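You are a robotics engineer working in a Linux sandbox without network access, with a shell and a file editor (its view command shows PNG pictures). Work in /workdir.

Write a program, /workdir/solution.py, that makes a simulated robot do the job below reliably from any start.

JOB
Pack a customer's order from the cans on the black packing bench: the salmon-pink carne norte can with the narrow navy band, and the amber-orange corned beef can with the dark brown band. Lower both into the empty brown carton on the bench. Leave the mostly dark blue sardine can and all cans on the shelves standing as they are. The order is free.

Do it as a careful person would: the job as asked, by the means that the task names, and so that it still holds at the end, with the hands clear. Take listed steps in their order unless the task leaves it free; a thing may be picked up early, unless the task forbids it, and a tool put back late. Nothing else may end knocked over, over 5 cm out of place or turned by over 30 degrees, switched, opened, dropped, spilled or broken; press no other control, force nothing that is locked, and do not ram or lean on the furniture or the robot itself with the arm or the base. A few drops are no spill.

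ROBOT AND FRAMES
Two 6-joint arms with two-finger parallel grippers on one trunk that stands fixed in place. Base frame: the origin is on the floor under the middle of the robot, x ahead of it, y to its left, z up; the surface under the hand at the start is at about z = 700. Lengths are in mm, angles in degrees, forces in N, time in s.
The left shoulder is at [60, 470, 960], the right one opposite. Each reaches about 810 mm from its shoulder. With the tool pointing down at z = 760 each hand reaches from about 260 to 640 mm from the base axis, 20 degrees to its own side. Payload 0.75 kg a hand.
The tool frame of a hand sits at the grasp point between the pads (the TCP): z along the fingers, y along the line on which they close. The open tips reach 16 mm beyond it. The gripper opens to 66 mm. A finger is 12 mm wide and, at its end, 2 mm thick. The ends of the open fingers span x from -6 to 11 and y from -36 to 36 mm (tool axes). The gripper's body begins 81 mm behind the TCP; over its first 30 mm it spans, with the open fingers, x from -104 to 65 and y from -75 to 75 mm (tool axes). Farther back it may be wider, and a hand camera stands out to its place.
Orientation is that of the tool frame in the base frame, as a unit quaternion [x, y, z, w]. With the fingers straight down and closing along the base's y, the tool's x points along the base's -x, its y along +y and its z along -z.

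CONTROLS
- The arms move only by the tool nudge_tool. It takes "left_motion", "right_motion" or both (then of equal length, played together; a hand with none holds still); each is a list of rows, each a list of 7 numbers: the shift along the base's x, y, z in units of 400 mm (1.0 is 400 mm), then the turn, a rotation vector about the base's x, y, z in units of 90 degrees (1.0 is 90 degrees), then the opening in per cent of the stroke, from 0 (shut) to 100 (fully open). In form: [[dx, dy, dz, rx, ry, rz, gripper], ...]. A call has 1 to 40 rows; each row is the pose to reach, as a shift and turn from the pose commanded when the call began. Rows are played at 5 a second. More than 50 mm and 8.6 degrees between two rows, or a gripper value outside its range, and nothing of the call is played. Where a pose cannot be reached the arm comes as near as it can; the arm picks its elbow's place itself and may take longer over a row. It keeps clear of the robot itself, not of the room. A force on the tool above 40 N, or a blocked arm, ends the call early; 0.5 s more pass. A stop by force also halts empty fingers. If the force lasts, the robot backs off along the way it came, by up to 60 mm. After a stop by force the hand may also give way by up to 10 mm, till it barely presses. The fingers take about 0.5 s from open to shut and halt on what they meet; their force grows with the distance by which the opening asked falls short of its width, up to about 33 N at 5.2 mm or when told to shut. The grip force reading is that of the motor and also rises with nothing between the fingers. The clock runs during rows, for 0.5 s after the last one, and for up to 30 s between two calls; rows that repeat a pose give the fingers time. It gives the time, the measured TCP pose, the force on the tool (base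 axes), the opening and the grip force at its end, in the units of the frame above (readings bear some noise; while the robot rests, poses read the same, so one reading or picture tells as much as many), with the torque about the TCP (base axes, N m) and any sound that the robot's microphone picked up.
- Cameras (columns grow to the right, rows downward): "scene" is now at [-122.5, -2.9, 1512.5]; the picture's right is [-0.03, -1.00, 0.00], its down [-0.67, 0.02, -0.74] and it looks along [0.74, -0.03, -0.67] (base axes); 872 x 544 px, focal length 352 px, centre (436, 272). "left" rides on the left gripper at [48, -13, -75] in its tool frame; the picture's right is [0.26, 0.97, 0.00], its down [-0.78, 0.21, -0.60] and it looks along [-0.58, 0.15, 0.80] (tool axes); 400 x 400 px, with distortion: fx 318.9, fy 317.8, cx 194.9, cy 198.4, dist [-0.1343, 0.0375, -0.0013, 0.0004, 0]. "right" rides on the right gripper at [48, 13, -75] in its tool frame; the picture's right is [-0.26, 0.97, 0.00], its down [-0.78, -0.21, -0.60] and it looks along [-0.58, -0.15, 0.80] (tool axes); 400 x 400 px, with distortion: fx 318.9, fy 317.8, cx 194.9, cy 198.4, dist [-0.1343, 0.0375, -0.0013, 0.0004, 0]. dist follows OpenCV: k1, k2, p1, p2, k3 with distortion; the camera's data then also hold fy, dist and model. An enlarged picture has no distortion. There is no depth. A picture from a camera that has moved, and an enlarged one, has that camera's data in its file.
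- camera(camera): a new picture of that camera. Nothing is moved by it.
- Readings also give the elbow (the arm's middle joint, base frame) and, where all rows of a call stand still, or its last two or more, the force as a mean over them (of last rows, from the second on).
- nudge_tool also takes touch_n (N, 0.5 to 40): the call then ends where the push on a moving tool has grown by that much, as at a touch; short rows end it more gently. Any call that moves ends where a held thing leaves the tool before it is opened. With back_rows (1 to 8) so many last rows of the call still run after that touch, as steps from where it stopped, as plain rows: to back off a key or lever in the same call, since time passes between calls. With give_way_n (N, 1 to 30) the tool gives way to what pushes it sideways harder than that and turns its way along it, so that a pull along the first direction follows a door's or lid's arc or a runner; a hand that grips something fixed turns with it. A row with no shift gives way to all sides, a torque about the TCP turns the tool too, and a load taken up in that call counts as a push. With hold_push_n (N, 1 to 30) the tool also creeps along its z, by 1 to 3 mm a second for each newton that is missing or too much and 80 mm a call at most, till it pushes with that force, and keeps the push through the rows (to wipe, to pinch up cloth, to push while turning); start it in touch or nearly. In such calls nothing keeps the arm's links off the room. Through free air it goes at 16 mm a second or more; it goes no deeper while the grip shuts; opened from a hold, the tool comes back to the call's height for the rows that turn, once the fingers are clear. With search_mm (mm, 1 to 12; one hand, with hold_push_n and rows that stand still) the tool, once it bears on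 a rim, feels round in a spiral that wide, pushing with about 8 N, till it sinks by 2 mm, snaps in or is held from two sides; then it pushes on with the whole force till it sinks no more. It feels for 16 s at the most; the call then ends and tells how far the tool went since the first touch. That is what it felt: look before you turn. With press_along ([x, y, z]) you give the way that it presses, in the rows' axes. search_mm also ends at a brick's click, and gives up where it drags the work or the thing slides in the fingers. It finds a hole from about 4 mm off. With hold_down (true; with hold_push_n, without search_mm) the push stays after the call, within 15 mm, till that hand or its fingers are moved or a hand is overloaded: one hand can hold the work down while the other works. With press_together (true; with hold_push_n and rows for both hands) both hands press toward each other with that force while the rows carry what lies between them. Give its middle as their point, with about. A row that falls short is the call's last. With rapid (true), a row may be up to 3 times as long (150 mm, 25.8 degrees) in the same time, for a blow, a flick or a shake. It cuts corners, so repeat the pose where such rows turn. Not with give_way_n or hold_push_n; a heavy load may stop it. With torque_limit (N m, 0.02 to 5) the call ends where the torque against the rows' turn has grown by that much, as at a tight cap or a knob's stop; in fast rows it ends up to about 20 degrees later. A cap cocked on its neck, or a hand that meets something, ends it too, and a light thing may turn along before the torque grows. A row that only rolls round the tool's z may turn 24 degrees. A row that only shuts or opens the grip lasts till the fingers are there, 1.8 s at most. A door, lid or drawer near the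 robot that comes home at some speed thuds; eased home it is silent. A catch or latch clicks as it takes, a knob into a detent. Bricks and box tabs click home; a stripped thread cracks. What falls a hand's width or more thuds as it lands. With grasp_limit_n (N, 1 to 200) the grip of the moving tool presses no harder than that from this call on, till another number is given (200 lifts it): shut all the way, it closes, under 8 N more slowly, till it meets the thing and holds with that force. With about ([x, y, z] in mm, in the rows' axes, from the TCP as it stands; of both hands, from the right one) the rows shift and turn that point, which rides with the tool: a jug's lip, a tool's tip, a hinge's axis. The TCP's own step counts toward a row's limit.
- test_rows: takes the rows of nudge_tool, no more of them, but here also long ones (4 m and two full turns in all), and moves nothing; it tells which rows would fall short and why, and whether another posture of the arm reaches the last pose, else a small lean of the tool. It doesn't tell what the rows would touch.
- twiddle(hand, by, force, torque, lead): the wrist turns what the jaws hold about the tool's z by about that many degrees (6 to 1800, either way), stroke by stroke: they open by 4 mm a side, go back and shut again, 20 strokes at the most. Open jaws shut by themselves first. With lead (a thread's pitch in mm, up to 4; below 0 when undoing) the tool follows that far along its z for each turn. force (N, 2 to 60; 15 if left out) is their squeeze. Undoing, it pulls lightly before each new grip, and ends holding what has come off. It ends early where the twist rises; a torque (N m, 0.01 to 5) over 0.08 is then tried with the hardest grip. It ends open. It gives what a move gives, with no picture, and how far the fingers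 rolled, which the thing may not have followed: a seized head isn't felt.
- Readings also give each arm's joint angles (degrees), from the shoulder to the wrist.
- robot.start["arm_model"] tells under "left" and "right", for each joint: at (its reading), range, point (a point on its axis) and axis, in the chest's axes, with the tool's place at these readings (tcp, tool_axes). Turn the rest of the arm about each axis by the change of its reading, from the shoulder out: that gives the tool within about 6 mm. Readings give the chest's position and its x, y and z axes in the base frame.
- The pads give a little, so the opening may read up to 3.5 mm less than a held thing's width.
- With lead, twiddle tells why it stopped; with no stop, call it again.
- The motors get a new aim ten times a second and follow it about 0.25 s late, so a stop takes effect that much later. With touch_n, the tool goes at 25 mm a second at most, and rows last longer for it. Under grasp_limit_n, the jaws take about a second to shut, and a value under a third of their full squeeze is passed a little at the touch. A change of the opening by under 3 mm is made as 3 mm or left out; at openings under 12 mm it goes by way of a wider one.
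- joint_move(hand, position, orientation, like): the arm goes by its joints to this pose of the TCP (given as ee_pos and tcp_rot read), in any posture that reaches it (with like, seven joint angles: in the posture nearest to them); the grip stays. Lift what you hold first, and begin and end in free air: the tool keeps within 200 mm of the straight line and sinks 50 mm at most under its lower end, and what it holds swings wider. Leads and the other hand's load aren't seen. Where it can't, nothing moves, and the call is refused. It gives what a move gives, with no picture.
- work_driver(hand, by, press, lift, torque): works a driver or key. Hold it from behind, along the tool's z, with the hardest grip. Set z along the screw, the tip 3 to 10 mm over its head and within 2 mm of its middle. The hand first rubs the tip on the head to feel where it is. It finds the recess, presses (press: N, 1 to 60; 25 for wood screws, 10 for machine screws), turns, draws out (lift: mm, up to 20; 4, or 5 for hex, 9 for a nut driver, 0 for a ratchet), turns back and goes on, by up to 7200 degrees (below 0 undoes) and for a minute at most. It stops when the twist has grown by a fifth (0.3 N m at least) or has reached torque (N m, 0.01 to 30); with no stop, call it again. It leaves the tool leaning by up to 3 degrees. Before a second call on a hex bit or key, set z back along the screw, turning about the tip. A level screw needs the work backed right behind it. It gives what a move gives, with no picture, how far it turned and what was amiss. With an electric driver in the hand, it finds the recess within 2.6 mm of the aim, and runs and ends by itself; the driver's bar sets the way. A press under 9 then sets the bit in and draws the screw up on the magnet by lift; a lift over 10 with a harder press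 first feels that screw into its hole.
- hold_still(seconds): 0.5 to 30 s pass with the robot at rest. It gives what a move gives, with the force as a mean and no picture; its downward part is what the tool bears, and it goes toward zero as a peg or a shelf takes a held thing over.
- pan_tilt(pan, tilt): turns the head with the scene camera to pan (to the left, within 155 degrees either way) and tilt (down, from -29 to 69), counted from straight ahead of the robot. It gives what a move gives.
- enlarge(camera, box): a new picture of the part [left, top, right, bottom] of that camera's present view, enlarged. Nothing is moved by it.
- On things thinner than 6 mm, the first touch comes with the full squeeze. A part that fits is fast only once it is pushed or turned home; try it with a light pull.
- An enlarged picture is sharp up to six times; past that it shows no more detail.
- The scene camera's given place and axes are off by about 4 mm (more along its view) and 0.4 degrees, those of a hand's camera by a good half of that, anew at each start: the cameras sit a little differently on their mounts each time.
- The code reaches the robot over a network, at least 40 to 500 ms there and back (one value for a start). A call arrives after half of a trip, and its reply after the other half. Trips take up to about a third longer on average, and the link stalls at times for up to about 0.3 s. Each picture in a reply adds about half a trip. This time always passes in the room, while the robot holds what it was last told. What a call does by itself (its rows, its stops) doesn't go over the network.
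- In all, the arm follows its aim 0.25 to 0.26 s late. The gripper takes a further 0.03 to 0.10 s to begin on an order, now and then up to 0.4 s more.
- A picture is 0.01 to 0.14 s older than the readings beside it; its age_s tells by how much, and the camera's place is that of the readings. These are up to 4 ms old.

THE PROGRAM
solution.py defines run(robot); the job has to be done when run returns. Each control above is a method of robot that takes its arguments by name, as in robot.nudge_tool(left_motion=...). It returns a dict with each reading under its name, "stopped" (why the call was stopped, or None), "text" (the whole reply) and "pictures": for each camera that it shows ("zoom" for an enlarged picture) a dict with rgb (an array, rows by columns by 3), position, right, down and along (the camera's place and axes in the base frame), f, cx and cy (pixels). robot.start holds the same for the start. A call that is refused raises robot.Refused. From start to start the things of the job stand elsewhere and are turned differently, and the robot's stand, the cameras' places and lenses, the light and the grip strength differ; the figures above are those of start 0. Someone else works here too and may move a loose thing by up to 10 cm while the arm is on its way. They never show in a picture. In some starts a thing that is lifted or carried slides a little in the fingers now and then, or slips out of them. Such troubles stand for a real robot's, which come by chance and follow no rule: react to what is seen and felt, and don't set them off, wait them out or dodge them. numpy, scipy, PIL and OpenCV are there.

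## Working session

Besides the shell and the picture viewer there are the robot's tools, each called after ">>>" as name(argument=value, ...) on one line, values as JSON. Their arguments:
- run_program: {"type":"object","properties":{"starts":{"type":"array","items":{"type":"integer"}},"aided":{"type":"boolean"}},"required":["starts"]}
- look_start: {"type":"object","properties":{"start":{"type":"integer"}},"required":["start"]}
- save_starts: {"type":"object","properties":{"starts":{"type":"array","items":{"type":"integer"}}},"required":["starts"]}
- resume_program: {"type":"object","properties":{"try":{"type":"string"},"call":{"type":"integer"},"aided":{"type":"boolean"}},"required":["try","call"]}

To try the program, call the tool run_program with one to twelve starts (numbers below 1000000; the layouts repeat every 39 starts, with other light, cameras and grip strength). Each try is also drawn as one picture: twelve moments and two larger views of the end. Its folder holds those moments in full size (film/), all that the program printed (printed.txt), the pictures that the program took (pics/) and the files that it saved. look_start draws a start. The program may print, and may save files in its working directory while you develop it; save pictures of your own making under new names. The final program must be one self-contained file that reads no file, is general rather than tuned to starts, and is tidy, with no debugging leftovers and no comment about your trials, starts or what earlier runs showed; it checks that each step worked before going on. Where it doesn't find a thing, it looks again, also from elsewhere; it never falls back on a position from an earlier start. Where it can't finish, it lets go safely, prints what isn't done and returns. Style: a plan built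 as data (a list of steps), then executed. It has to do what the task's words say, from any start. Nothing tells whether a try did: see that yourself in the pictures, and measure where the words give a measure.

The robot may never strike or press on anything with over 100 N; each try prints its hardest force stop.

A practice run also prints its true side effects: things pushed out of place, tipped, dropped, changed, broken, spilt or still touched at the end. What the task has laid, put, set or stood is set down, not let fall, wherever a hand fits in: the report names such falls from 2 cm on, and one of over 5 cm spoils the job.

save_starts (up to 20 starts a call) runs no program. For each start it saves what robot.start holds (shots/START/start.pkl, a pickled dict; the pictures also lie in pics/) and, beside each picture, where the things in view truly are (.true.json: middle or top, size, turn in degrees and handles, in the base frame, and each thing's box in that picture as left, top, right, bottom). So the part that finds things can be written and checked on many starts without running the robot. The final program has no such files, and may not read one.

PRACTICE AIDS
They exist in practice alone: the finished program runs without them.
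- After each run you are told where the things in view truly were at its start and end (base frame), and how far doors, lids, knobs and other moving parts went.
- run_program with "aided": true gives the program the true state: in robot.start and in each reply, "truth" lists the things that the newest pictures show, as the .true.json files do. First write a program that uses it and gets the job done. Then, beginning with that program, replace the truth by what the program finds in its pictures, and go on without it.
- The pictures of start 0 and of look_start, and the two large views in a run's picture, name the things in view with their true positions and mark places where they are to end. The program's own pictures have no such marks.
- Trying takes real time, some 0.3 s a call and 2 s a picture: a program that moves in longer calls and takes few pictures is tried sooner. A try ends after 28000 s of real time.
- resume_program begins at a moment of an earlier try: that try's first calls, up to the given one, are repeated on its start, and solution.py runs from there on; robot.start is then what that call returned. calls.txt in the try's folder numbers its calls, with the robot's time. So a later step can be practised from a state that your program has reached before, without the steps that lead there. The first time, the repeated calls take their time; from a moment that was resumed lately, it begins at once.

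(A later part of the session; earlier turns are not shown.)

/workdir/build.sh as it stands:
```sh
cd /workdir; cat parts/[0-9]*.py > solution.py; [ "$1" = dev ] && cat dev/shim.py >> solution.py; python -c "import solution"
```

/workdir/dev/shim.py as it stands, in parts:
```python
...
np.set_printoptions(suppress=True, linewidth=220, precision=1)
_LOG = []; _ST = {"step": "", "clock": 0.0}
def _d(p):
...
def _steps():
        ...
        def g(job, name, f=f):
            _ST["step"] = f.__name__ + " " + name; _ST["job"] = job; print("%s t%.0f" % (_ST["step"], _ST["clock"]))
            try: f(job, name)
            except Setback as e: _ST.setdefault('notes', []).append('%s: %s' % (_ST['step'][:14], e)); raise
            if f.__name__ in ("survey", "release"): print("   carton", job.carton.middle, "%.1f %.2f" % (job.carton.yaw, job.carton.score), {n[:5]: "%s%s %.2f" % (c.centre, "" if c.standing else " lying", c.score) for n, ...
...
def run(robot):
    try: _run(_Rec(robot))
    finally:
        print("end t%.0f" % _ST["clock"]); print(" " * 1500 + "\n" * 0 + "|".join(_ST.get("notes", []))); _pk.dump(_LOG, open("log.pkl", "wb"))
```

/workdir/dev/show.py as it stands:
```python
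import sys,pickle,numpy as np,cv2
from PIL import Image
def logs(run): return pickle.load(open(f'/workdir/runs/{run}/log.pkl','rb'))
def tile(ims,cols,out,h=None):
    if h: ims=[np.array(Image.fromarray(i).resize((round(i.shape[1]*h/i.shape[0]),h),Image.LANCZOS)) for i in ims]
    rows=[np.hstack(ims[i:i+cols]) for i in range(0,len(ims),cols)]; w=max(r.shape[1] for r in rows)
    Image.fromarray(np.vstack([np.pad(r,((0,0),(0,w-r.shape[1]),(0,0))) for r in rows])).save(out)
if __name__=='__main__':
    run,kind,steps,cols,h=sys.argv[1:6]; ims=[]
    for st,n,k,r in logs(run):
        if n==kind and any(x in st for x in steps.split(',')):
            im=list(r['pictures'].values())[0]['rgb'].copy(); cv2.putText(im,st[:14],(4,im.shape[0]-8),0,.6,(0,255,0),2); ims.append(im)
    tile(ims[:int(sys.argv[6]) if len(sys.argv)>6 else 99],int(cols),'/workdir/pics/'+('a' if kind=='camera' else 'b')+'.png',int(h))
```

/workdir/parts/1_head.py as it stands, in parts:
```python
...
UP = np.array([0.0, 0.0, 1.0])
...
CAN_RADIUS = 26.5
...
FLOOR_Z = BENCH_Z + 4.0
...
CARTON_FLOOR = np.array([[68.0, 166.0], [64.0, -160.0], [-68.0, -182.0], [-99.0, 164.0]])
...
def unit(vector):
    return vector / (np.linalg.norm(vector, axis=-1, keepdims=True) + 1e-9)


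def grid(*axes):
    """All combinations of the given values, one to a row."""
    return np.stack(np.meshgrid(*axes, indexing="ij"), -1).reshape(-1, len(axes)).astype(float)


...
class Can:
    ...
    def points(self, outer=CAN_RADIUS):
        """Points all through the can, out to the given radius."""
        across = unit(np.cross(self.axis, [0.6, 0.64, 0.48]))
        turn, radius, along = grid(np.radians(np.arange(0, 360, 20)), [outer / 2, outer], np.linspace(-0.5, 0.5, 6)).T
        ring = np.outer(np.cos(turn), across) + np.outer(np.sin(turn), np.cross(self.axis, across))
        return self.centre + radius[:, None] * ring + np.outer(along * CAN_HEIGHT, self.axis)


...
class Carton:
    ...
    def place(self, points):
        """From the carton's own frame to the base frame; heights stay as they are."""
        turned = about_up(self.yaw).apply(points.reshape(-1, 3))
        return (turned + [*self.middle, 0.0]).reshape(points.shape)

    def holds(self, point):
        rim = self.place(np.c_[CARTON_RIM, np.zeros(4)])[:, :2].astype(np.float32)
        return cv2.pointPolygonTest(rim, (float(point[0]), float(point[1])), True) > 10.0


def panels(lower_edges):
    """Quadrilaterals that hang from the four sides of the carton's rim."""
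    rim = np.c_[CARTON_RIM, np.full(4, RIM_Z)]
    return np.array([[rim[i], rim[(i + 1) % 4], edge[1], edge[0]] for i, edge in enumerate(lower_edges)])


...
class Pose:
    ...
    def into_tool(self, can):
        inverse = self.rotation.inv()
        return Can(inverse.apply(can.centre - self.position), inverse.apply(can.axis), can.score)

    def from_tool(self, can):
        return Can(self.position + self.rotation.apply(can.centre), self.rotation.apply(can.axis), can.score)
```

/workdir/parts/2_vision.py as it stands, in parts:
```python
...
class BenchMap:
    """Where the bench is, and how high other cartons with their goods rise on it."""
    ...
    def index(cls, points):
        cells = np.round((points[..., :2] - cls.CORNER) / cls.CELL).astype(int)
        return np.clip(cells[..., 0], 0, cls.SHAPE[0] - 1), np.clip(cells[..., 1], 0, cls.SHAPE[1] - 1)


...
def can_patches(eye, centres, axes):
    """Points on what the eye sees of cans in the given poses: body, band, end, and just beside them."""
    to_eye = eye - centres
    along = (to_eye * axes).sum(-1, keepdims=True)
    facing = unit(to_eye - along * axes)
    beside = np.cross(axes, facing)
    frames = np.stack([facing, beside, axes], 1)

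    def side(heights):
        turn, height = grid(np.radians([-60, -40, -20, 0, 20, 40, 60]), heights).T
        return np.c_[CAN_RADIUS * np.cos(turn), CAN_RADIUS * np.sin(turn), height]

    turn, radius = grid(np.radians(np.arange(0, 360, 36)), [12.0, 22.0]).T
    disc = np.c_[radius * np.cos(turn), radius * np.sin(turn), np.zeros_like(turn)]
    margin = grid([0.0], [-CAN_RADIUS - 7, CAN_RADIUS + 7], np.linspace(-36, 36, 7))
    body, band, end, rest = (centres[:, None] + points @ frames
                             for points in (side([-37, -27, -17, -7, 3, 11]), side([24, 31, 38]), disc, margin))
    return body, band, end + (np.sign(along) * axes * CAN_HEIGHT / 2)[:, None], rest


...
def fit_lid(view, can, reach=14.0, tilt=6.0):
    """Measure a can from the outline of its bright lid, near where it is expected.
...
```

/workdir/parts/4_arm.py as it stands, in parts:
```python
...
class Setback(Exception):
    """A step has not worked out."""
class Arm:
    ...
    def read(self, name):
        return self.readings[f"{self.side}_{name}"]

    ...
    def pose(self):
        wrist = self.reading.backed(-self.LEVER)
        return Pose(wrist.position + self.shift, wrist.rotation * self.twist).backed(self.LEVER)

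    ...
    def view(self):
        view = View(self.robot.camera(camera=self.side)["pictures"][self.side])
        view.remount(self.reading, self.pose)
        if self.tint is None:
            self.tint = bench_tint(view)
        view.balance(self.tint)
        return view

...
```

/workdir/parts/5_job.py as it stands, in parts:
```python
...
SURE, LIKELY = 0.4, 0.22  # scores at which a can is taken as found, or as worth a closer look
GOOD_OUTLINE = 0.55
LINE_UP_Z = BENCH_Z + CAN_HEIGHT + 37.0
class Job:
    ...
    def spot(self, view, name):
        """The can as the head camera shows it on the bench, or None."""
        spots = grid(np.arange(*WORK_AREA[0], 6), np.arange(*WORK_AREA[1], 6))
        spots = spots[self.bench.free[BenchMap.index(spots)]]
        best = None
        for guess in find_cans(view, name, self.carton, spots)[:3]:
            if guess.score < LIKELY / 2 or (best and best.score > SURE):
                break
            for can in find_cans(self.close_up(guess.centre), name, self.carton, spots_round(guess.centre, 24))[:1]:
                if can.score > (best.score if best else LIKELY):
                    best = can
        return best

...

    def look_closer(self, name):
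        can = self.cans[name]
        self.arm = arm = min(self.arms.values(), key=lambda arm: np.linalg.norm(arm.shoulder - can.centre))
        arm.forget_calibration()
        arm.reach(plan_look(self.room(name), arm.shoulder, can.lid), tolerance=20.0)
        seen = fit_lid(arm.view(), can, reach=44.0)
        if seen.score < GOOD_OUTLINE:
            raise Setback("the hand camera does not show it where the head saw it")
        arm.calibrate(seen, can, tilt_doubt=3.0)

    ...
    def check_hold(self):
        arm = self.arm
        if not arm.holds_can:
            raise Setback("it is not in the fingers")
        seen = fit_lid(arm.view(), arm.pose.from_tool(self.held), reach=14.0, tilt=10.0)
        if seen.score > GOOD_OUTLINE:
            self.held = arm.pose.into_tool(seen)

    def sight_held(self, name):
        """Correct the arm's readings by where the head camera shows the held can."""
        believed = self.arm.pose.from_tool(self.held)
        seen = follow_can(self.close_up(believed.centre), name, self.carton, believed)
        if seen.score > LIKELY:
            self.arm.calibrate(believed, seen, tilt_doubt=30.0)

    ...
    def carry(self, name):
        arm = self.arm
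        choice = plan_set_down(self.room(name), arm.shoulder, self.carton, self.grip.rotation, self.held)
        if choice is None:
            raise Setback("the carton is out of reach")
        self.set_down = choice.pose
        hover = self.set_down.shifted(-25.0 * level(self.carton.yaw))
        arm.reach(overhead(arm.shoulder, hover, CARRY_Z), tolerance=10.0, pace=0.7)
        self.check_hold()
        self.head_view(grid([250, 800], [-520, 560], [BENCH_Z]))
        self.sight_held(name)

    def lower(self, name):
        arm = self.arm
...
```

>>> run_program(starts=[9,0,3,5], aided=true)

```text
start 9: the program ran to its end; ended at 232 s after 132 calls; force stops 0; side effects: none; picture: runs/007_start9/film.png
truly, at the start (base frame, mm): carne norte can middle [521.0, 307.0, 744.0], turned 85.0 degrees; can carton top [437.0, 23.0, 704.0], turned -90.0 degrees; corned beef can middle [592.0, -305.0, 744.0], turned -114.0 degrees; can carton front flap middle [317.0, 15.0, 833.0], turned to 252.0 degrees (shut 0.0, open 130.0); can carton left flap middle [411.0, 212.0, 833.0], turned to 245.0 degrees (shut 0.0, open 130.0); can carton back flap middle [524.0, 44.0, 835.0], turned to 245.0 degrees (shut 0.0, open 130.0); can carton right flap middle [440.0, -168.0, 838.0], turned to 232.0 degrees (shut 0.0, open 130.0); can carton middle [414.0, 10.0, 786.0], turned -90.0 degrees
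truly, at the end (base frame, mm): carne norte can middle [444.0, 81.0, 748.0], turned 120.0 degrees; can carton top [437.0, 24.0, 704.0], turned -90.0 degrees; corned beef can middle [465.0, -38.0, 748.0], turned -170.0 degrees
truly, parts that move: can carton front flap turns from 0 (shut) to 130 (open) degrees: 252 at the start, 252 to 252 on the way, 252 at the end; can carton left flap turns from 0 (shut) to 130 (open) degrees: 245 at the start, 245 to 245 on the way, 245 at the end; can carton back flap turns from 0 (shut) to 130 (open) degrees: 245 at the start, 245 to 245 on the way, 245 at the end; can carton right flap turns from 0 (shut) to 130 (open) degrees: 232 at the start, 232 to 232 on the way, 232 at the end; snack carton front flap turns from 0 (shut) to 130 (open) degrees: 250 at the start, 250 to 250 on the way, 250 at the end; snack carton right flap turns from 0 (shut) to 130 (open) degrees: 184 at the start, 184 to 184 on the way, 184 at the end
 w 52.5/21  
   t214.0 go [458.1 -38.6 780.6] az-0 l21 err [0.3 0.1 4.9] F [-14.8 -17.5   8.7] w 52.5/21  
   t215.4 go [458.1 -38.6 780.5] az-0 l21 err [1.1 1.1 4.7] F [-12.8 -16.3  11. ] w 52.5/21  
release corned beef can t215
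   lid score 0.93 d [ 0.4  0.2 -0.2] tilt [ 1.1 -0. ]
   fingers 100.0 w 65.9/0 [459.4 -37.2 784.7] az-0 l21 [-2.7 -4.   5.6] 
   t220.7 go [459.4 -37.2 829.7] az-0 l21 err [ -4.8  -6.8 -29.4] F [-0.9 -2.3 -8.7] w 65.9/0  
   t222.4 go [459.4 -37.2 829.7] az-0 l21 err [-0.5  1.6 -1.4] F [-1.5 -2.3 -8.7] w 65.9/0  
   lid score 0.95 d [-3.5 -0.5  5.6] tilt [-2.3  1.5]
   t225.4 go [458.9 -35.6 953. ] az0 l22 err [4.9 4.7 1.3] F [ 0.9  0.3 -8.2] w 65.9/0  
   t231.2 go [ 290. -620. 1080.] az-30 l0 err [ 0.1  5.2 30.8] F [ -8.7   7.8 -10.9] w 65.9/0  
   carton [437.8  20.1] -0.5 1.21 {'carne': '[444.5  81.4 749.8] 0.97', 'corne': '[462.3 -40.7 753.6] 0.95', 'sardi': '[551.5 481.5 744. ] 0.57'}
end t231
                                                                                                                                                                                                                                                                                                                                                                                                                                                                                                                                                                                                                                                                                                                                                                                                                                                                                                                                                                                                                                                                                                                                                                                                                                                                                                                                                                                                                                                                                                                                                            lift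 corned be: the right arm did not get where it was sent

start 0: the program ran to its end; ended at 178 s after 116 calls; force stops 0; side effects: none; picture: runs/007_start0/film.png
truly, at the start (base frame, mm): carne norte can middle [550.0, 268.0, 744.0], turned 37.0 degrees; can carton top [436.0, -26.0, 704.0], turned -90.0 degrees; corned beef can middle [510.0, -379.0, 744.0], turned -7.0 degrees; can carton front flap middle [317.0, -34.0, 833.0], turned to 252.0 degrees (shut 0.0, open 130.0); can carton right flap middle [440.0, -217.0, 838.0], turned to 232.0 degrees (shut 0.0, open 130.0); can carton left flap middle [411.0, 162.0, 833.0], turned to 245.0 degrees (shut 0.0, open 130.0); can carton back flap middle [524.0, -6.0, 835.0], turned to 245.0 degrees (shut 0.0, open 130.0); can carton middle [414.0, -40.0, 786.0], turned -90.0 degrees
truly, at the end (base frame, mm): carne norte can middle [436.0, 28.0, 748.0], turned 84.0 degrees; can carton top [437.0, -26.0, 704.0], turned -90.0 degrees; corned beef can middle [460.0, -90.0, 748.0], turned -61.0 degrees
truly, parts that move: can carton front flap turns from 0 (shut) to 130 (open) degrees: 252 at the start, 252 to 252 on the way, 252 at the end; can carton right flap turns from 0 (shut) to 130 (open) degrees: 232 at the start, 232 to 232 on the way, 232 at the end; can carton left flap turns from 0 (shut) to 130 (open) degrees: 245 at the start, 245 to 245 on the way, 245 at the end; can carton back flap turns from 0 (shut) to 130 (open) degrees: 245 at the start, 245 to 245 on the way, 245 at the end; snack carton front flap turns from 0 (shut) to 130 (open) degrees: 250 at the start, 250 to 250 on the way, 250 at the end; snack carton right flap turns from 0 (shut) to 130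 (open) degrees: 184 at the start, 184 to 184 on the way, 184 at the end
] F [4.3 3.4 4. ] w 52.0/32  
   t162.4 go [456.8 -78.8 787.5] az-0 l15 err [-1.4 -1.7 -2.5] F [-3.1 -3.2  4. ] w 52.0/32  
   t163.7 go [456.8 -78.8 780.1] az-0 l15 err [ 0.  -0.4  3.5] F [-14.7 -15.6   8.3] w 52.0/32  
release corned beef can t164
   lid score 0.95 d [ 0.1  0.5 -0. ] tilt [ 0.9 -0.3]
   fingers 100.0 w 66.0/0 [457.5 -78.2 783.6] az-0 l15 [-0.9 -1.9  3.1] 
   t168.5 go [457.5 -78.2 828.6] az-0 l15 err [ -3.3  -4.7 -23.4] F [-1.8 -1.5 -8.1] w 66.0/0  
   t169.8 go [457.5 -78.2 828.6] az-1 l14 err [2.  1.  0.7] F [-1.9 -1.9 -9.2] w 66.0/0  
   lid score 0.92 d [-0.7 -1.1  1.8] tilt [-1.  -1.1]
   t172.4 go [459.5 -77.2 953. ] az-1 l14 err [2.7 5.2 1.1] F [-1.2 -2.9 -9.4] w 66.0/0  
   t177.8 go [ 290. -620. 1080.] az-30 l0 err [-2.   2.7 27.3] F [ -9.7   7.9 -10.4] w 66.0/0  
   carton [435.9 -19.4] -0.5 1.27 {'carne': '[437.2  39.3 743.5] 0.97', 'corne': '[460.1 -80.4 749.8] 0.92', 'sardi': '[549. 443. 744.] 0.50'}
end t178
                                                                                                                                                                                                                                                                                                                                                                                                                                                                                                                                                                                                                                                                                                                                                                                                                                                                                                                                                                                                                                                                                                                                                                                                                                                                                                                                                                                                                            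                                                                                                                                line_up carne : it is no longer where it was

start 3: the program ran to its end; ended at 129 s after 82 calls; force stops 0; side effects: none; picture: runs/007_start3/film.png
truly, at the start (base frame, mm): carne norte can middle [633.0, 283.0, 744.0], turned 124.0 degrees; can carton top [486.0, -76.0, 704.0], turned -90.0 degrees; corned beef can middle [648.0, -320.0, 744.0], turned 38.0 degrees; can carton right flap middle [490.0, -267.0, 838.0], turned to 232.0 degrees (shut 0.0, open 130.0); can carton front flap middle [367.0, -84.0, 833.0], turned to 252.0 degrees (shut 0.0, open 130.0); can carton back flap middle [574.0, -56.0, 835.0], turned to 245.0 degrees (shut 0.0, open 130.0); can carton middle [464.0, -90.0, 786.0], turned -90.0 degrees; can carton left flap middle [461.0, 112.0, 833.0], turned to 245.0 degrees (shut 0.0, open 130.0)
truly, at the end (base frame, mm): carne norte can middle [486.0, -20.0, 748.0], turned 115.0 degrees; corned beef can middle [648.0, -320.0, 744.0], turned 38.0 degrees
truly, parts that move: can carton right flap turns from 0 (shut) to 130 (open) degrees: 232 at the start, 232 to 232 on the way, 232 at the end; can carton front flap turns from 0 (shut) to 130 (open) degrees: 252 at the start, 252 to 252 on the way, 252 at the end; can carton back flap turns from 0 (shut) to 130 (open) degrees: 245 at the start, 245 to 245 on the way, 245 at the end; can carton left flap turns from 0 (shut) to 130 (open) degrees: 245 at the start, 245 to 245 on the way, 245 at the end; snack carton front flap turns from 0 (shut) to 130 (open) degrees: 250 at the start, 250 to 250 on the way, 250 at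 the end; snack carton left flap turns from 0 (shut) to 130 (open) degrees: 250 at the start, 250 to 250 on the way, 250 at the end; snack carton right flap turns from 0 (shut) to 130 (open) degrees: 184 at the start, 184 to 184 on the way, 184 at the end
  fingers 100.0 w 66.0/0 [428.7 135.8 941.5] az-50 l5 [-11.7  10.7  -2.1] 
   t112.0 go [ 290.  620. 1080.] az30 l0 err [-0.3 -5.4  1.9] F [-4.9 -4.1 -4.6] w 66.0/0  
survey corned beef can t112
   carton [494.  -74.1] -1.6 1.11 {'carne': '[495.2 -16.2 745.5] 0.92', 'sardi': '[608.5 387.5 744. ] 0.56', 'corne': '[555.   25.5 726.5] lying 0.46'}
look_closer corned beef can t113
   t121.3 go [428.4 131.5 943. ] az-50 l5 err [-0.7  5.8 -2.7] F [-13.8  14.7  -3.1] w 66.0/0  
   lid score 0.53 d [-67.8 -19.5  10.6] tilt [10.1  1.3]
The corned beef can: the hand camera does not show it where the head saw it.
   fingers 100.0 w 66.0/0 [427.8 136.8 940.5] az-49 l5 [-12.3  11.1  -2.4] 
   t128.5 go [ 290.  620. 1080.] az30 l0 err [-0.3 -5.   3. ] F [-8.  -6.4 -8.8] w 66.0/0  
end t128
                                                                                                                                                                                                                                                                                                                                                                                                                                                                                                                                                                                                                                                                                                                                                                                                                                                                                                                                                                                                                                                                                                                                                                                                                                                                                                                                                                                                             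                                                                                                                                               look_closer co: the hand camera does not show it where the head saw it|look_closer co: the hand camera does not show it where the head saw it|look_closer co: the hand camera does not show it where the head saw it

start 5: the program ran to its end; ended at 146 s after 105 calls; force stops 0; side effects: none; picture: runs/007_start5/film.png
truly, at the start (base frame, mm): carne norte can middle [616.0, 224.0, 744.0], turned 14.0 degrees; can carton top [436.0, -27.0, 704.0], turned -90.0 degrees; corned beef can middle [652.0, -340.0, 744.0], turned -179.0 degrees; can carton front flap middle [317.0, -35.0, 833.0], turned to 252.0 degrees (shut 0.0, open 130.0); can carton right flap middle [440.0, -218.0, 838.0], turned to 232.0 degrees (shut 0.0, open 130.0); can carton back flap middle [524.0, -6.0, 835.0], turned to 245.0 degrees (shut 0.0, open 130.0); can carton middle [414.0, -40.0, 786.0], turned -90.0 degrees; can carton left flap middle [411.0, 162.0, 833.0], turned to 245.0 degrees (shut 0.0, open 130.0); marker pen middle [580.0, 650.0, 709.0], turned -65.0 degrees
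truly, at the end (base frame, mm): carne norte can middle [465.0, 32.0, 748.0], turned 4.0 degrees; corned beef can middle [463.0, -63.0, 748.0], turned 165.0 degrees
truly, parts that move: can carton front flap turns from 0 (shut) to 130 (open) degrees: 252 at the start, 252 to 252 on the way, 252 at the end; can carton right flap turns from 0 (shut) to 130 (open) degrees: 232 at the start, 232 to 232 on the way, 232 at the end; can carton back flap turns from 0 (shut) to 130 (open) degrees: 245 at the start, 245 to 245.1 on the way, 245.1 at the end; can carton left flap turns from 0 (shut) to 130 (open) degrees: 245 at the start, 245 to 245 on the way, 245 at the end; snack carton front flap turns from 0 (shut) to 130 (open) degrees: 250 at the start, 250 to 250 on the way, 250 at the end; snack carton right flap turns from 0 (shut) to 130 (open) degrees: 184 at the start, 184 to 184 on the way, 184 at the end
[449.6 -69.3 784. ] az10 l19 err [0.4 1.5 1.2] F [-13.3 -16.2   5.1] w 51.8/32  
   t131.4 go [449.6 -69.3 780.2] az10 l20 err [1.7 2.7 5.2] F [ -9.5 -10.1   8.9] w 51.8/32  
   t132.5 go [449.6 -69.3 780.4] az10 l20 err [3.7 4.2 4.5] F [ 8.7 12.  10.3] w 51.8/32  
release corned beef can t132
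   lid score 0.95 d [ 0.3 -0.   0.6] tilt [1.5 0.4]
   fingers 100.0 w 65.9/0 [451.8 -67.1 783.9] az10 l20 [2.4 1.7 2.3] 
   t136.9 go [451.8 -67.1 828.9] az10 l20 err [ -5.9  -7.1 -25.8] F [-2.  -2.8 -9.2] w 65.9/0  
   t138.1 go [451.8 -67.1 828.9] az10 l20 err [1.2 1.7 1.7] F [-3.  -2.9 -8.7] w 65.9/0  
   lid score 0.95 d [-2.3 -1.1  1.7] tilt [0.2 1.6]
   t140.5 go [453.  -65.4 953. ] az10 l20 err [ 5.2  4.2 -1.4] F [-0.9  0.  -7.9] w 65.9/0  
   t145.9 go [ 290. -620. 1080.] az-30 l0 err [-1.1  6.2 29.1] F [ -8.7   6.7 -11.5] w 65.9/0  
   carton [431.8 -33.1] -0.2 1.18 {'carne': '[457.4  26.  749. ] 0.92', 'corne': '[453.5 -68.8 749.8] 0.95', 'sardi': '[540.  420.5 744. ] 0.50'}
end t146
```

```bash
cd /workdir; grep -n -A14 "^lift corned" runs/007_start9/printed.txt | head -22 | cut -c1-170; echo; for s in 9 0 3 5; do echo == $s; grep -E "head score|setdown|grip |calib|fingers 0" runs/007_start$s/printed.txt | cut -c4-100 | sed 's/  */ /g' | awk '/calib/{c=$0;next} /head/{print $0 " <- " c; next} {print}' ; done; python dev/show.py 007_start3 enlarge "survey corned" 3 280 6
```

```text
91:lift corned beef can t130
92-   t134.0 go [ 590.2 -308.5  978. ] az-11 l20 err [  -6.3   -2.3 -133.4] F [4.6 3.5 1.5] w 0.0/17  stopped in row 7 (right hand): the held thing left the tool; the com
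93-The corned beef can: the right arm did not get where it was sent.
94-   fingers 100.0 w 65.9/0 [ 583.8 -310.9  844.5] az-11 l18 [4.3 2.4 0.4] 
95-   t138.6 go [ 583.8 -310.9  953. ] az-11 l18 err [  0.1   0.1 -18.2] F [ -2.1  -1.3 -10.1] w 65.9/0  
96-   t143.2 go [ 290. -620. 1080.] az-30 l0 err [ 5.2  0.4 19.4] F [ 0.6  0.3 -8.1] w 65.9/0  
97-survey corned beef can t143
98-   carton [437.8  20.1] -0.5 1.21 {'carne': '[444.5  81.4 749.8] 0.97', 'corne': '[ 573. -314.  744.] 0.39', 'sardi': '[551.5 481.5 744. ] 0.57'}
99-look_closer corned beef can t145
100-   t155.8 go [ 496.1 -342.   943. ] az20 l10 err [-4.  -1.7  4.1] F [-20.2  -5.9  -4.5] w 65.9/0  
101-   lid score 0.95 d [  0.6 -18.7   6.6] tilt [1.1 4.4]
102-   calib twist [-2.5 -0.8 -0.7] shift [ 0.1  1.8 -6.8]
103-choose_grip corned beef can t156
104-   grip [ 571.7 -315.3  777. ] az45 l20 clr 32 cost 16
105-line_up corned beef can t156
--
124:lift corned beef can t178
125-   t183.3 go [ 571.  -314.7  978. ] az45 l20 err [ -1.   -1.1 -29. ] F [  0.    0.4 -11.7] w 52.5/21  
126-   t185.0 go [ 571.  -314.7  978. ] az45 l20 err [ 1.3  0.8 -1.1] F [ -1.    0.6 -11.2] w 52.5/21  
127-   lid score 0.83 d [-0.1 -0.2  1. ] tilt [-0.6 -0.7]
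128-carry corned beef can t185
129-   setdown [458.1 -38.6 778.5] az0 l20 clr 20 cost 9 rel [ 23.5 -60.2]

== 9
ose_grip carne norte can t24
grip [522.5 307.7 777.1] az-55 l15 clr 28 cost 13
fingers 0.0 w 52.3/22 [522.5 307.8 777.2] az-55 l15 [-3.5 2.3 7.5] 
setdown [444.1 80.8 781.4] az-20 l15 clr 20 cost 5 rel [ 8.7 59.9]
head score 0.56 d [-15. -12.4 0. ] <- calib twist [ 0.6 -3.9 -0.9] shift [ 0.4 10.8 -3.9]
head score 0.49 d [2.2 3. 0. ] <- calib twist [ 3.9 -2. -0.7] shift [-5. 6.8 -2.5]
ose_grip corned beef can t104
grip [ 591.1 -307.7 771. ] az-10 l20 clr 32 cost 18
fingers 0.0 w 52.5/20 [ 590.2 -308.5 770.3] az-11 l20 [1. 0.9 7.6] 
ose_grip corned beef can t156
grip [ 571.7 -315.3 777. ] az45 l20 clr 32 cost 16
fingers 0.0 w 52.5/21 [ 571. -314.7 775.4] az45 l20 [-0.5 -0.2 5.6] 
setdown [458.1 -38.6 778.5] az0 l20 clr 20 cost 9 rel [ 23.5 -60.2]
head score 0.27 d [-8.2 8.2 0. ] <- calib twist [ 1.1 -1.1 -1.6] shift [-1.4 -2.2 -1.3]
head score 0.36 d [ 2.2 -3. 0. ] <- calib twist [-0.5 0.4 -1.7] shift [-5. 0.7 0.6]
== 0
ose_grip carne norte can t20
grip [549.3 280.6 777.1] az-40 l15 clr 32 cost 12
ose_grip carne norte can t44
grip [470.6 259.3 777.1] az-65 l15 clr 29 cost 14
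fingers 0.0 w 52.4/33 [470.4 259.2 777.6] az-65 l15 [ 8. -1.5 8. ] 
setdown [439.4 41.2 782.6] az-25 l15 clr 20 cost 6 rel [ 4.5 60. ]
head score 0.49 d [ 7.9 -19.1 0. ] <- calib twist [-3.4 -0.6 2.3] shift [-15.3 3.9 -3.8]
head score 0.45 d [-1.9 2.6 0. ] <- calib twist [-0.6 -3.4 2.5] shift [-11.7 -3.2 -6.9]
ose_grip corned beef can t117
grip [ 510.9 -373.7 777.1] az50 l15 clr 32 cost 19
fingers 0.0 w 52.2/33 [ 509.6 -373.3 775.5] az50 l14 [-6.4 -1.4 7.1] 
setdown [456.8 -78.8 778.6] az0 l15 clr 16 cost 14 rel [ 23.5 -60.2]
head score 0.56 d [ -2.6 -10.1 0. ] <- calib twist [-1.3 1.4 -0.3] shift [6. 7.2 5.5]
head score 0.52 d [1.5 1.5 0. ] <- calib twist [ 0.7 1.9 -0.2] shift [5. 3.8 5.7]
== 3
ose_grip carne norte can t16
grip [640. 291.5 776.8] az-45 l25 clr 25 cost 52
fingers 0.0 w 52.3/33 [639.3 290.8 777.1] az-45 l26 [-4.5 1.8 6.3] 
setdown [490.8 -8.4 788.3] az-55 l25 clr 8 cost 55 rel [ 1.7 60. ]
head score 0.20 d [-1.5 -1.1 0. ] <- calib twist [-1.1 -2.4 -2.7] shift [-0.4 10.2 1.7]
head score 0.23 d [-2.6 -6.8 0. ] <- calib twist [-1.1 -2.4 -2.7] shift [-0.4 10.2 1.7]
== 5
ose_grip carne norte can t17
grip [603.7 216.5 776.8] az0 l25 clr 25 cost 16
fingers 0.0 w 52.2/34 [604. 217.5 776.3] az0 l26 [-2.9 1.3 5.3] 
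setdown [454. 29.1 786.5] az-5 l25 clr 24 cost 5 rel [24.4 59.8]
head score 0.52 d [0. 0.8 0. ] <- calib twist [ 1.5 -1.4 0.2] shift [-16.1 -0.1 -0. ]
head score 0.46 d [ 1.1 -0.4 0. ] <- calib twist [ 1.3 -1.4 0.2] shift [-16.1 0.1 -0. ]
ose_grip corned beef can t85
grip [ 642.2 -343.6 777. ] az20 l20 clr 32 cost 16
fingers 0.0 w 52.2/33 [ 642. -343.5 777.2] az20 l21 [-2.8 -0.2 6.1] 
setdown [449.6 -69.3 794.9] az10 l20 clr 20 cost 12 rel [ 23.9 -30.1]
head score 0.53 d [-1.9 0.4 0. ] <- calib twist [ 0.3 0.3 -1.1] shift [-13. -0.6 2.5]
head score 0.44 d [ 1.1 -0.4 0. ] <- calib twist [ 0.2 0.6 -1.1] shift [-13.8 -0.5 2.9]
```

View /workdir/pics/b.png

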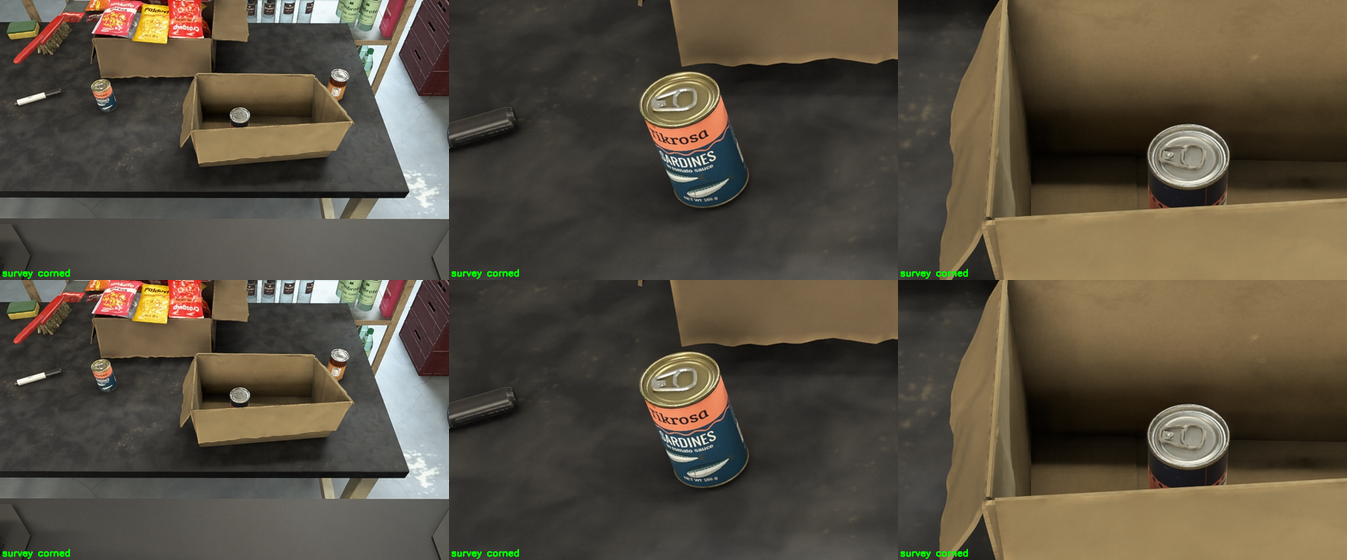

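```bash
cd /workdir; sed -n '/^grasp corned/,/^release corned/p' runs/007_start5/printed.txt | cut -c1-150; grep -B1 -A1 "left the tool" runs/007_start9/calls.txt | cut -c1-300|head -5; python - <<'E'
import sys; sys.path[:0]=['dev']
from show import *
for st,n,k,r in logs('007_start9'):
    if n=='nudge_tool' and r['stopped']: print(r['text'][:900])
ims=[list(r['pictures'].values())[0]['rgb'] for st,n,k,r in logs('007_start5') if n=='camera' and st.split()[0] in('grasp','lift','carry','lower','release') and 'corned' in st]
ims2=[list(r['pictures'].values())[0]['rgb'][:,164:708] for run in('007_start3','007_start9') for st,n,k,r in logs(run) if n=='enlarge' and st.split()[0] in('carry','lower') and list(r['pictures'].values())[0]['f']>1000]
tile(ims[:6]+ims2,6,'pics/a.png',250)
E
```

```text
grasp corned beef can t93
   t94.3 go [ 642.2 -343.6  825.9] az21 l21 err [ 0.9 -0.4 -1. ] F [-25.   -6.7   1.3] w 65.9/0  
   t95.6 go [ 642.2 -343.6  811.9] az20 l21 err [ 2.7 -0.2  3.1] F [2.4 1.  4.5] w 65.9/0  
   t96.7 go [ 642.2 -343.6  802. ] az20 l21 err [ 0.4 -1.   1.2] F [7.  2.1 4.4] w 65.9/0  
   t97.9 go [ 642.2 -343.6  790.2] az20 l21 err [-0.  -0.2  0.5] F [6.7 1.7 5.4] w 65.9/0  
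   t99.0 go [ 642.2 -343.6  777.7] az20 l21 err [-0.6  0.   0.3] F [2.7 0.2 5.5] w 65.9/0  
   lid score 0.92 d [0.4 0.3 0.1] tilt [-1.3  0.8]
   fingers 0.0 w 52.2/33 [ 642.  -343.5  777.2] az20 l21 [-2.8 -0.2  6.1] 
   lid score 0.95 d [ 1.8 -1.  -0.3] tilt [-1.3  0.7]
lift corned beef can t102
   t105.5 go [ 642.  -343.5  978. ] az20 l22 err [ -1.4   0.9 -35.9] F [ -2.8  -1.  -11.1] w 51.8/32  
   t106.9 go [ 642.  -343.5  978. ] az20 l22 err [2.7 1.7 3.1] F [ -3.   -1.  -11.2] w 51.8/32  
   lid score 0.60 d [  4.7   3.2 -10.5] tilt [ 4.4 -6.7]
carry corned beef can t107
   setdown [449.6 -69.3 794.9] az10 l20 clr 20 cost 12 rel [ 23.9 -30.1]
   t112.8 go [424.6 -69.2 978. ] az10 l20 err [-1.8 -0.9 26.9] F [-13.6 -19.5  -8.8] w 51.8/33  
   t114.0 go [424.6 -69.2 978. ] az10 l20 err [-0.   2.3  4.7] F [0.4 1.3 4. ] w 51.8/32  
   lid score 0.92 d [-5.8 -2.2  8.2] tilt [-4.3  7.3]
   head score 0.53 d [-1.9  0.4  0. ]
   calib twist [ 0.2  0.6 -1.1] shift [-13.8  -0.5   2.9]
lower corned beef can t114
   t117.8 go [449.6 -69.3 894.9] az10 l20 err [-3.4 -6.3 -5.4] F [-14.8 -14.9  -1.3] w 51.8/32  
   t119.0 go [449.6 -69.3 889.6] az10 l19 err [ 2.7 -0.2  0.7] F [-15.6 -18.9  -4.1] w 51.8/32  
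   lid score 0.97 d [-0.5  0.3 -0. ] tilt [ 0.1 -0.2]
   head score 0.44 d [ 1.1 -0.4  0. ]
   calib twist [ 0.3  0.4 -1.1] shift [-13.3  -0.7   2.6]
   t121.0 go [449.6 -69.3 872.2] az10 l20 err [2.  1.6 4.4] F [3.5 3.9 4.2] w 51.8/32  
   t122.1 go [449.6 -69.3 858.6] az10 l20 err [-1.5  0.8  0.4] F [3.8 4.8 4.8] w 51.8/32  
   t123.3 go [449.6 -69.3 841. ] az10 l20 err [-1.1  2.   0.7] F [2.9 5.1 4.2] w 51.8/32  
   t124.5 go [449.6 -69.3 823.7] az10 l20 err [ 0.9  0.  -0.2] F [2.9 4.2 4.9] w 51.8/32  
   t125.6 go [449.6 -69.3 808.9] az10 l20 err [ 0.3 -1.4  0.1] F [4.  4.9 3.7] w 51.8/32  
   t126.7 go [449.6 -69.3 804. ] az10 l20 err [-0.2 -1.9 -1.4] F [-1.3 -2.2  3.1] w 51.8/33  
   t127.9 go [449.6 -69.3 797.6] az10 l20 err [-1.8 -2.5 -3.2] F [ -9.5 -12.6   3.5] w 51.8/32  
   t129.1 go [449.6 -69.3 789.4] az10 l20 err [-1.7 -1.  -0.4] F [-12.3 -15.5   2.2] w 51.8/32  
   t130.2 go [449.6 -69.3 784. ] az10 l19 err [0.4 1.5 1.2] F [-13.3 -16.2   5.1] w 51.8/32  
   t131.4 go [449.6 -69.3 780.2] az10 l20 err [1.7 2.7 5.2] F [ -9.5 -10.1   8.9] w 51.8/32  
   t132.5 go [449.6 -69.3 780.4] az10 l20 err [3.7 4.2 4.5] F [ 8.7 12.  10.3] w 51.8/32  
release corned beef can t132
clock: 134.0
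left_ee_pos: [282.6, 616.7, 1113.1]
left_tcp_rot: [-0.256, 0.966, 0.018, -0.004]
left_ft_force: [-3.4, -2.4, -5.3]
left_moment: [0.12, -0.26, -0.06]
left_gripper_width: 65.9
left_gripper_force: 0.1
left_joint angles: [-31.8, -16.8, 0.0, 97.6, -2.1, 99.2, -2.5]
left_elbow: [35.1, 454.2, 1264.0]
right_ee_pos: [582.3, -308.3, 847.0]
right_tcp_rot: [0.097, 0.983, -0.021, 0.154]
right_ft_force: [4.6, 3.5, 1.5]
right_moment: [-0.08, 0.35, -0.06]
right_gripper_width: 0.0
right_gripper_force: 16.9
right_joint angles: [20.8, 36.1, 0.0, 79.6, -12.9, 50.2, 39.1]
right_elbow: [270.2, -390.0, 1167.0]
right joints allow a turn about the tool's z of: [130.0, -210.0]
chest position: [0.0, 0.1, 960.1]
chest axes: [[1.0, 0.0, 0.0], [0.0, 1.0, 0.0], [0.0, 0.0, 1.0]]
head pan, tilt: [0.0, 47.9]
stopped in row 7 (right hand): the held thing left the tool; the commanded pose is now the measured o
```

View /workdir/pics/a.png

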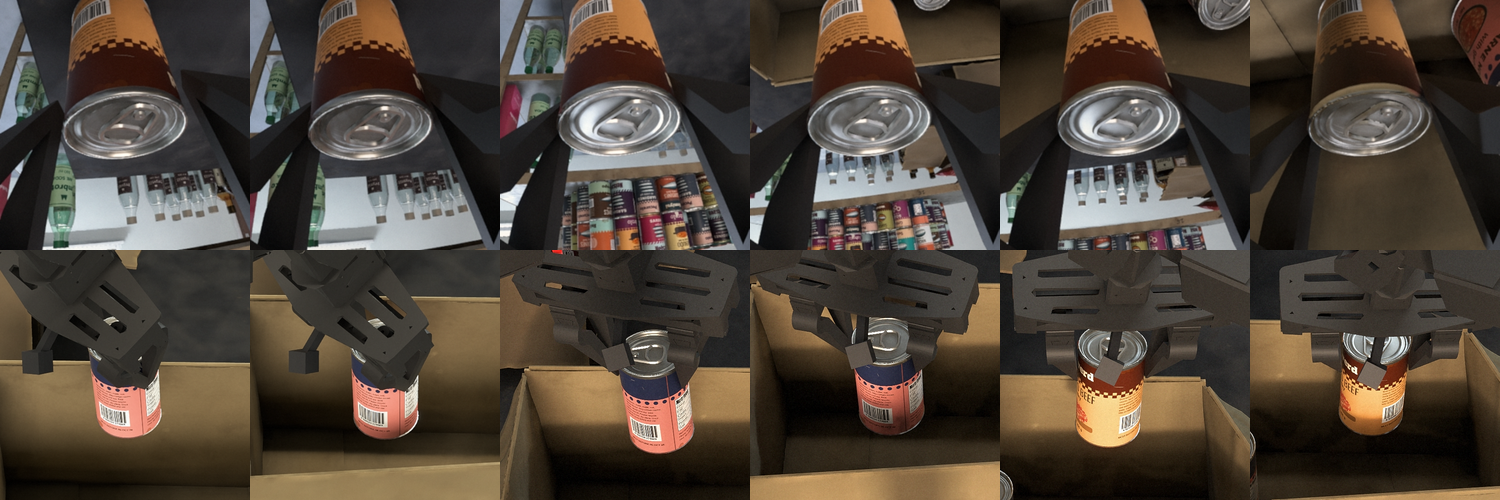

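```bash
cd /workdir; python - <<'E'
p='parts/1_head.py'; s=open(p).read()
a=s.index("    def holds(self, point):"); b=s.index("def panels(")
s=s[:a]+'''    def depth(self, points):
        """How far points lie inside the outline of the floor; below zero outside."""
        corners = self.place(np.c_[CARTON_FLOOR, np.zeros(4)])
        inward = unit(np.cross(np.roll(corners, -1, axis=0) - corners, UP))
        return ((points[..., None, :2] - corners[:, :2]) * inward[:, :2]).sum(-1).min(-1)


'''+s[b:]
open(p,'w').write(s)

p='parts/2_vision.py'; s=open(p).read()
s=s.replace('''    margin = grid([0.0], [-CAN_RADIUS - 7, CAN_RADIUS + 7], np.linspace(-36, 36, 7))
''','''    margin = np.r_[grid([0.0], [-CAN_RADIUS - 7, CAN_RADIUS + 7], np.linspace(-36, 36, 7)), side([-51])]
''')
open(p,'w').write(s)

p='parts/5_job.py'; s=open(p).read()
s=s.replace("spots = spots[self.bench.free[BenchMap.index(spots)]]","spots = spots[self.bench.free[BenchMap.index(spots)] & (self.carton.depth(spots) < -20.0)]")
s=s.replace('''        seen = fit_lid(arm.view(), arm.pose.from_tool(self.held), reach=14.0, tilt=10.0)
        if seen.score > GOOD_OUTLINE:
            self.held = arm.pose.into_tool(seen)
''','''        view, believed = arm.view(), arm.pose.from_tool(self.held)
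        seen = max((fit_lid(view, believed, reach, tilt=6.0) for reach in (2.0, 14.0)), key=lambda can: can.score)
        if seen.score > CLEAR_OUTLINE:
            self.held = arm.pose.into_tool(seen)
''')
s=s.replace("GOOD_OUTLINE = 0.55","GOOD_OUTLINE, CLEAR_OUTLINE = 0.55, 0.75")
s=s.replace('''        if seen.score > LIKELY:
            self.arm.calibrate''','''        if seen.score > LIKELY / 2:
            self.arm.calibrate''')
s=s.replace('''        self.sight_held(name)
        short =''','''        self.sight_held(name)
        self.set_down.position[2] += FLOOR_Z - self.set_down.from_tool(self.held).lowest
        short =''')
s=s.replace('''    def look_closer(self, name):
        can = self.cans[name]
''','''    def look_closer(self, name):
        can = self.cans[name]
        if not can.standing:
            raise Setback("it lies")
''')
open(p,'w').write(s)

p='dev/shim.py'; s=open(p).read()
s=s.replace('''_LOG = [];''','''import builtins as _bi
_TR = open("trace.txt", "w")
def print(*a, **k):
    _bi.print(*a, file=_TR, flush=True)
    if not str(a[0]).startswith((" ", "end")) and not _ST.get("quiet"): _bi.print(*a)
_LOG = [];''')
s=s.replace('print("%s t%.0f" % (_ST["step"], _ST["clock"]))','_bi.print("%s t%.0f" % (_ST["step"], _ST["clock"]), file=_TR)')
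a=s.index('print(" " * 1500'); b=s.index('_pk.dump')
s=s[:a]+s[b:]
open(p,'w').write(s)
E
sh build.sh dev; python dev/t1.py | cut -c1-250 | sed 's/  */ /g' | head -12
```

```text
1 carton [6.1 1.2] -1.4 1.1
[10. 7.] S 0.29 (far 0.21, lying 0.21)
Z [6. 4.] 0.30/0.00 [ 29. 13. -21.] 0.6
[10. 2.] S 0.45 (far 0.00, lying 0.23)
Z [5. 6.] 0.58/0.29 [ 17. 2. -10.] 0.87
[4. 6.] S 0.47 (far 0.23, lying 0.23)
2.7
2 carton [-7.5 -6. ] -0.5 1.28
[-11. -4.] S 0.58 (far 0.00, lying 0.27)
Z [-11. -5.] 0.62/0.27 [-6. -4. -7.] 0.95
[-8. -8.] S 0.50 (far 0.25, lying 0.25)
Z [-8. -7.] 0.60/0.26 [-5. -7. -2.] 0.78
```

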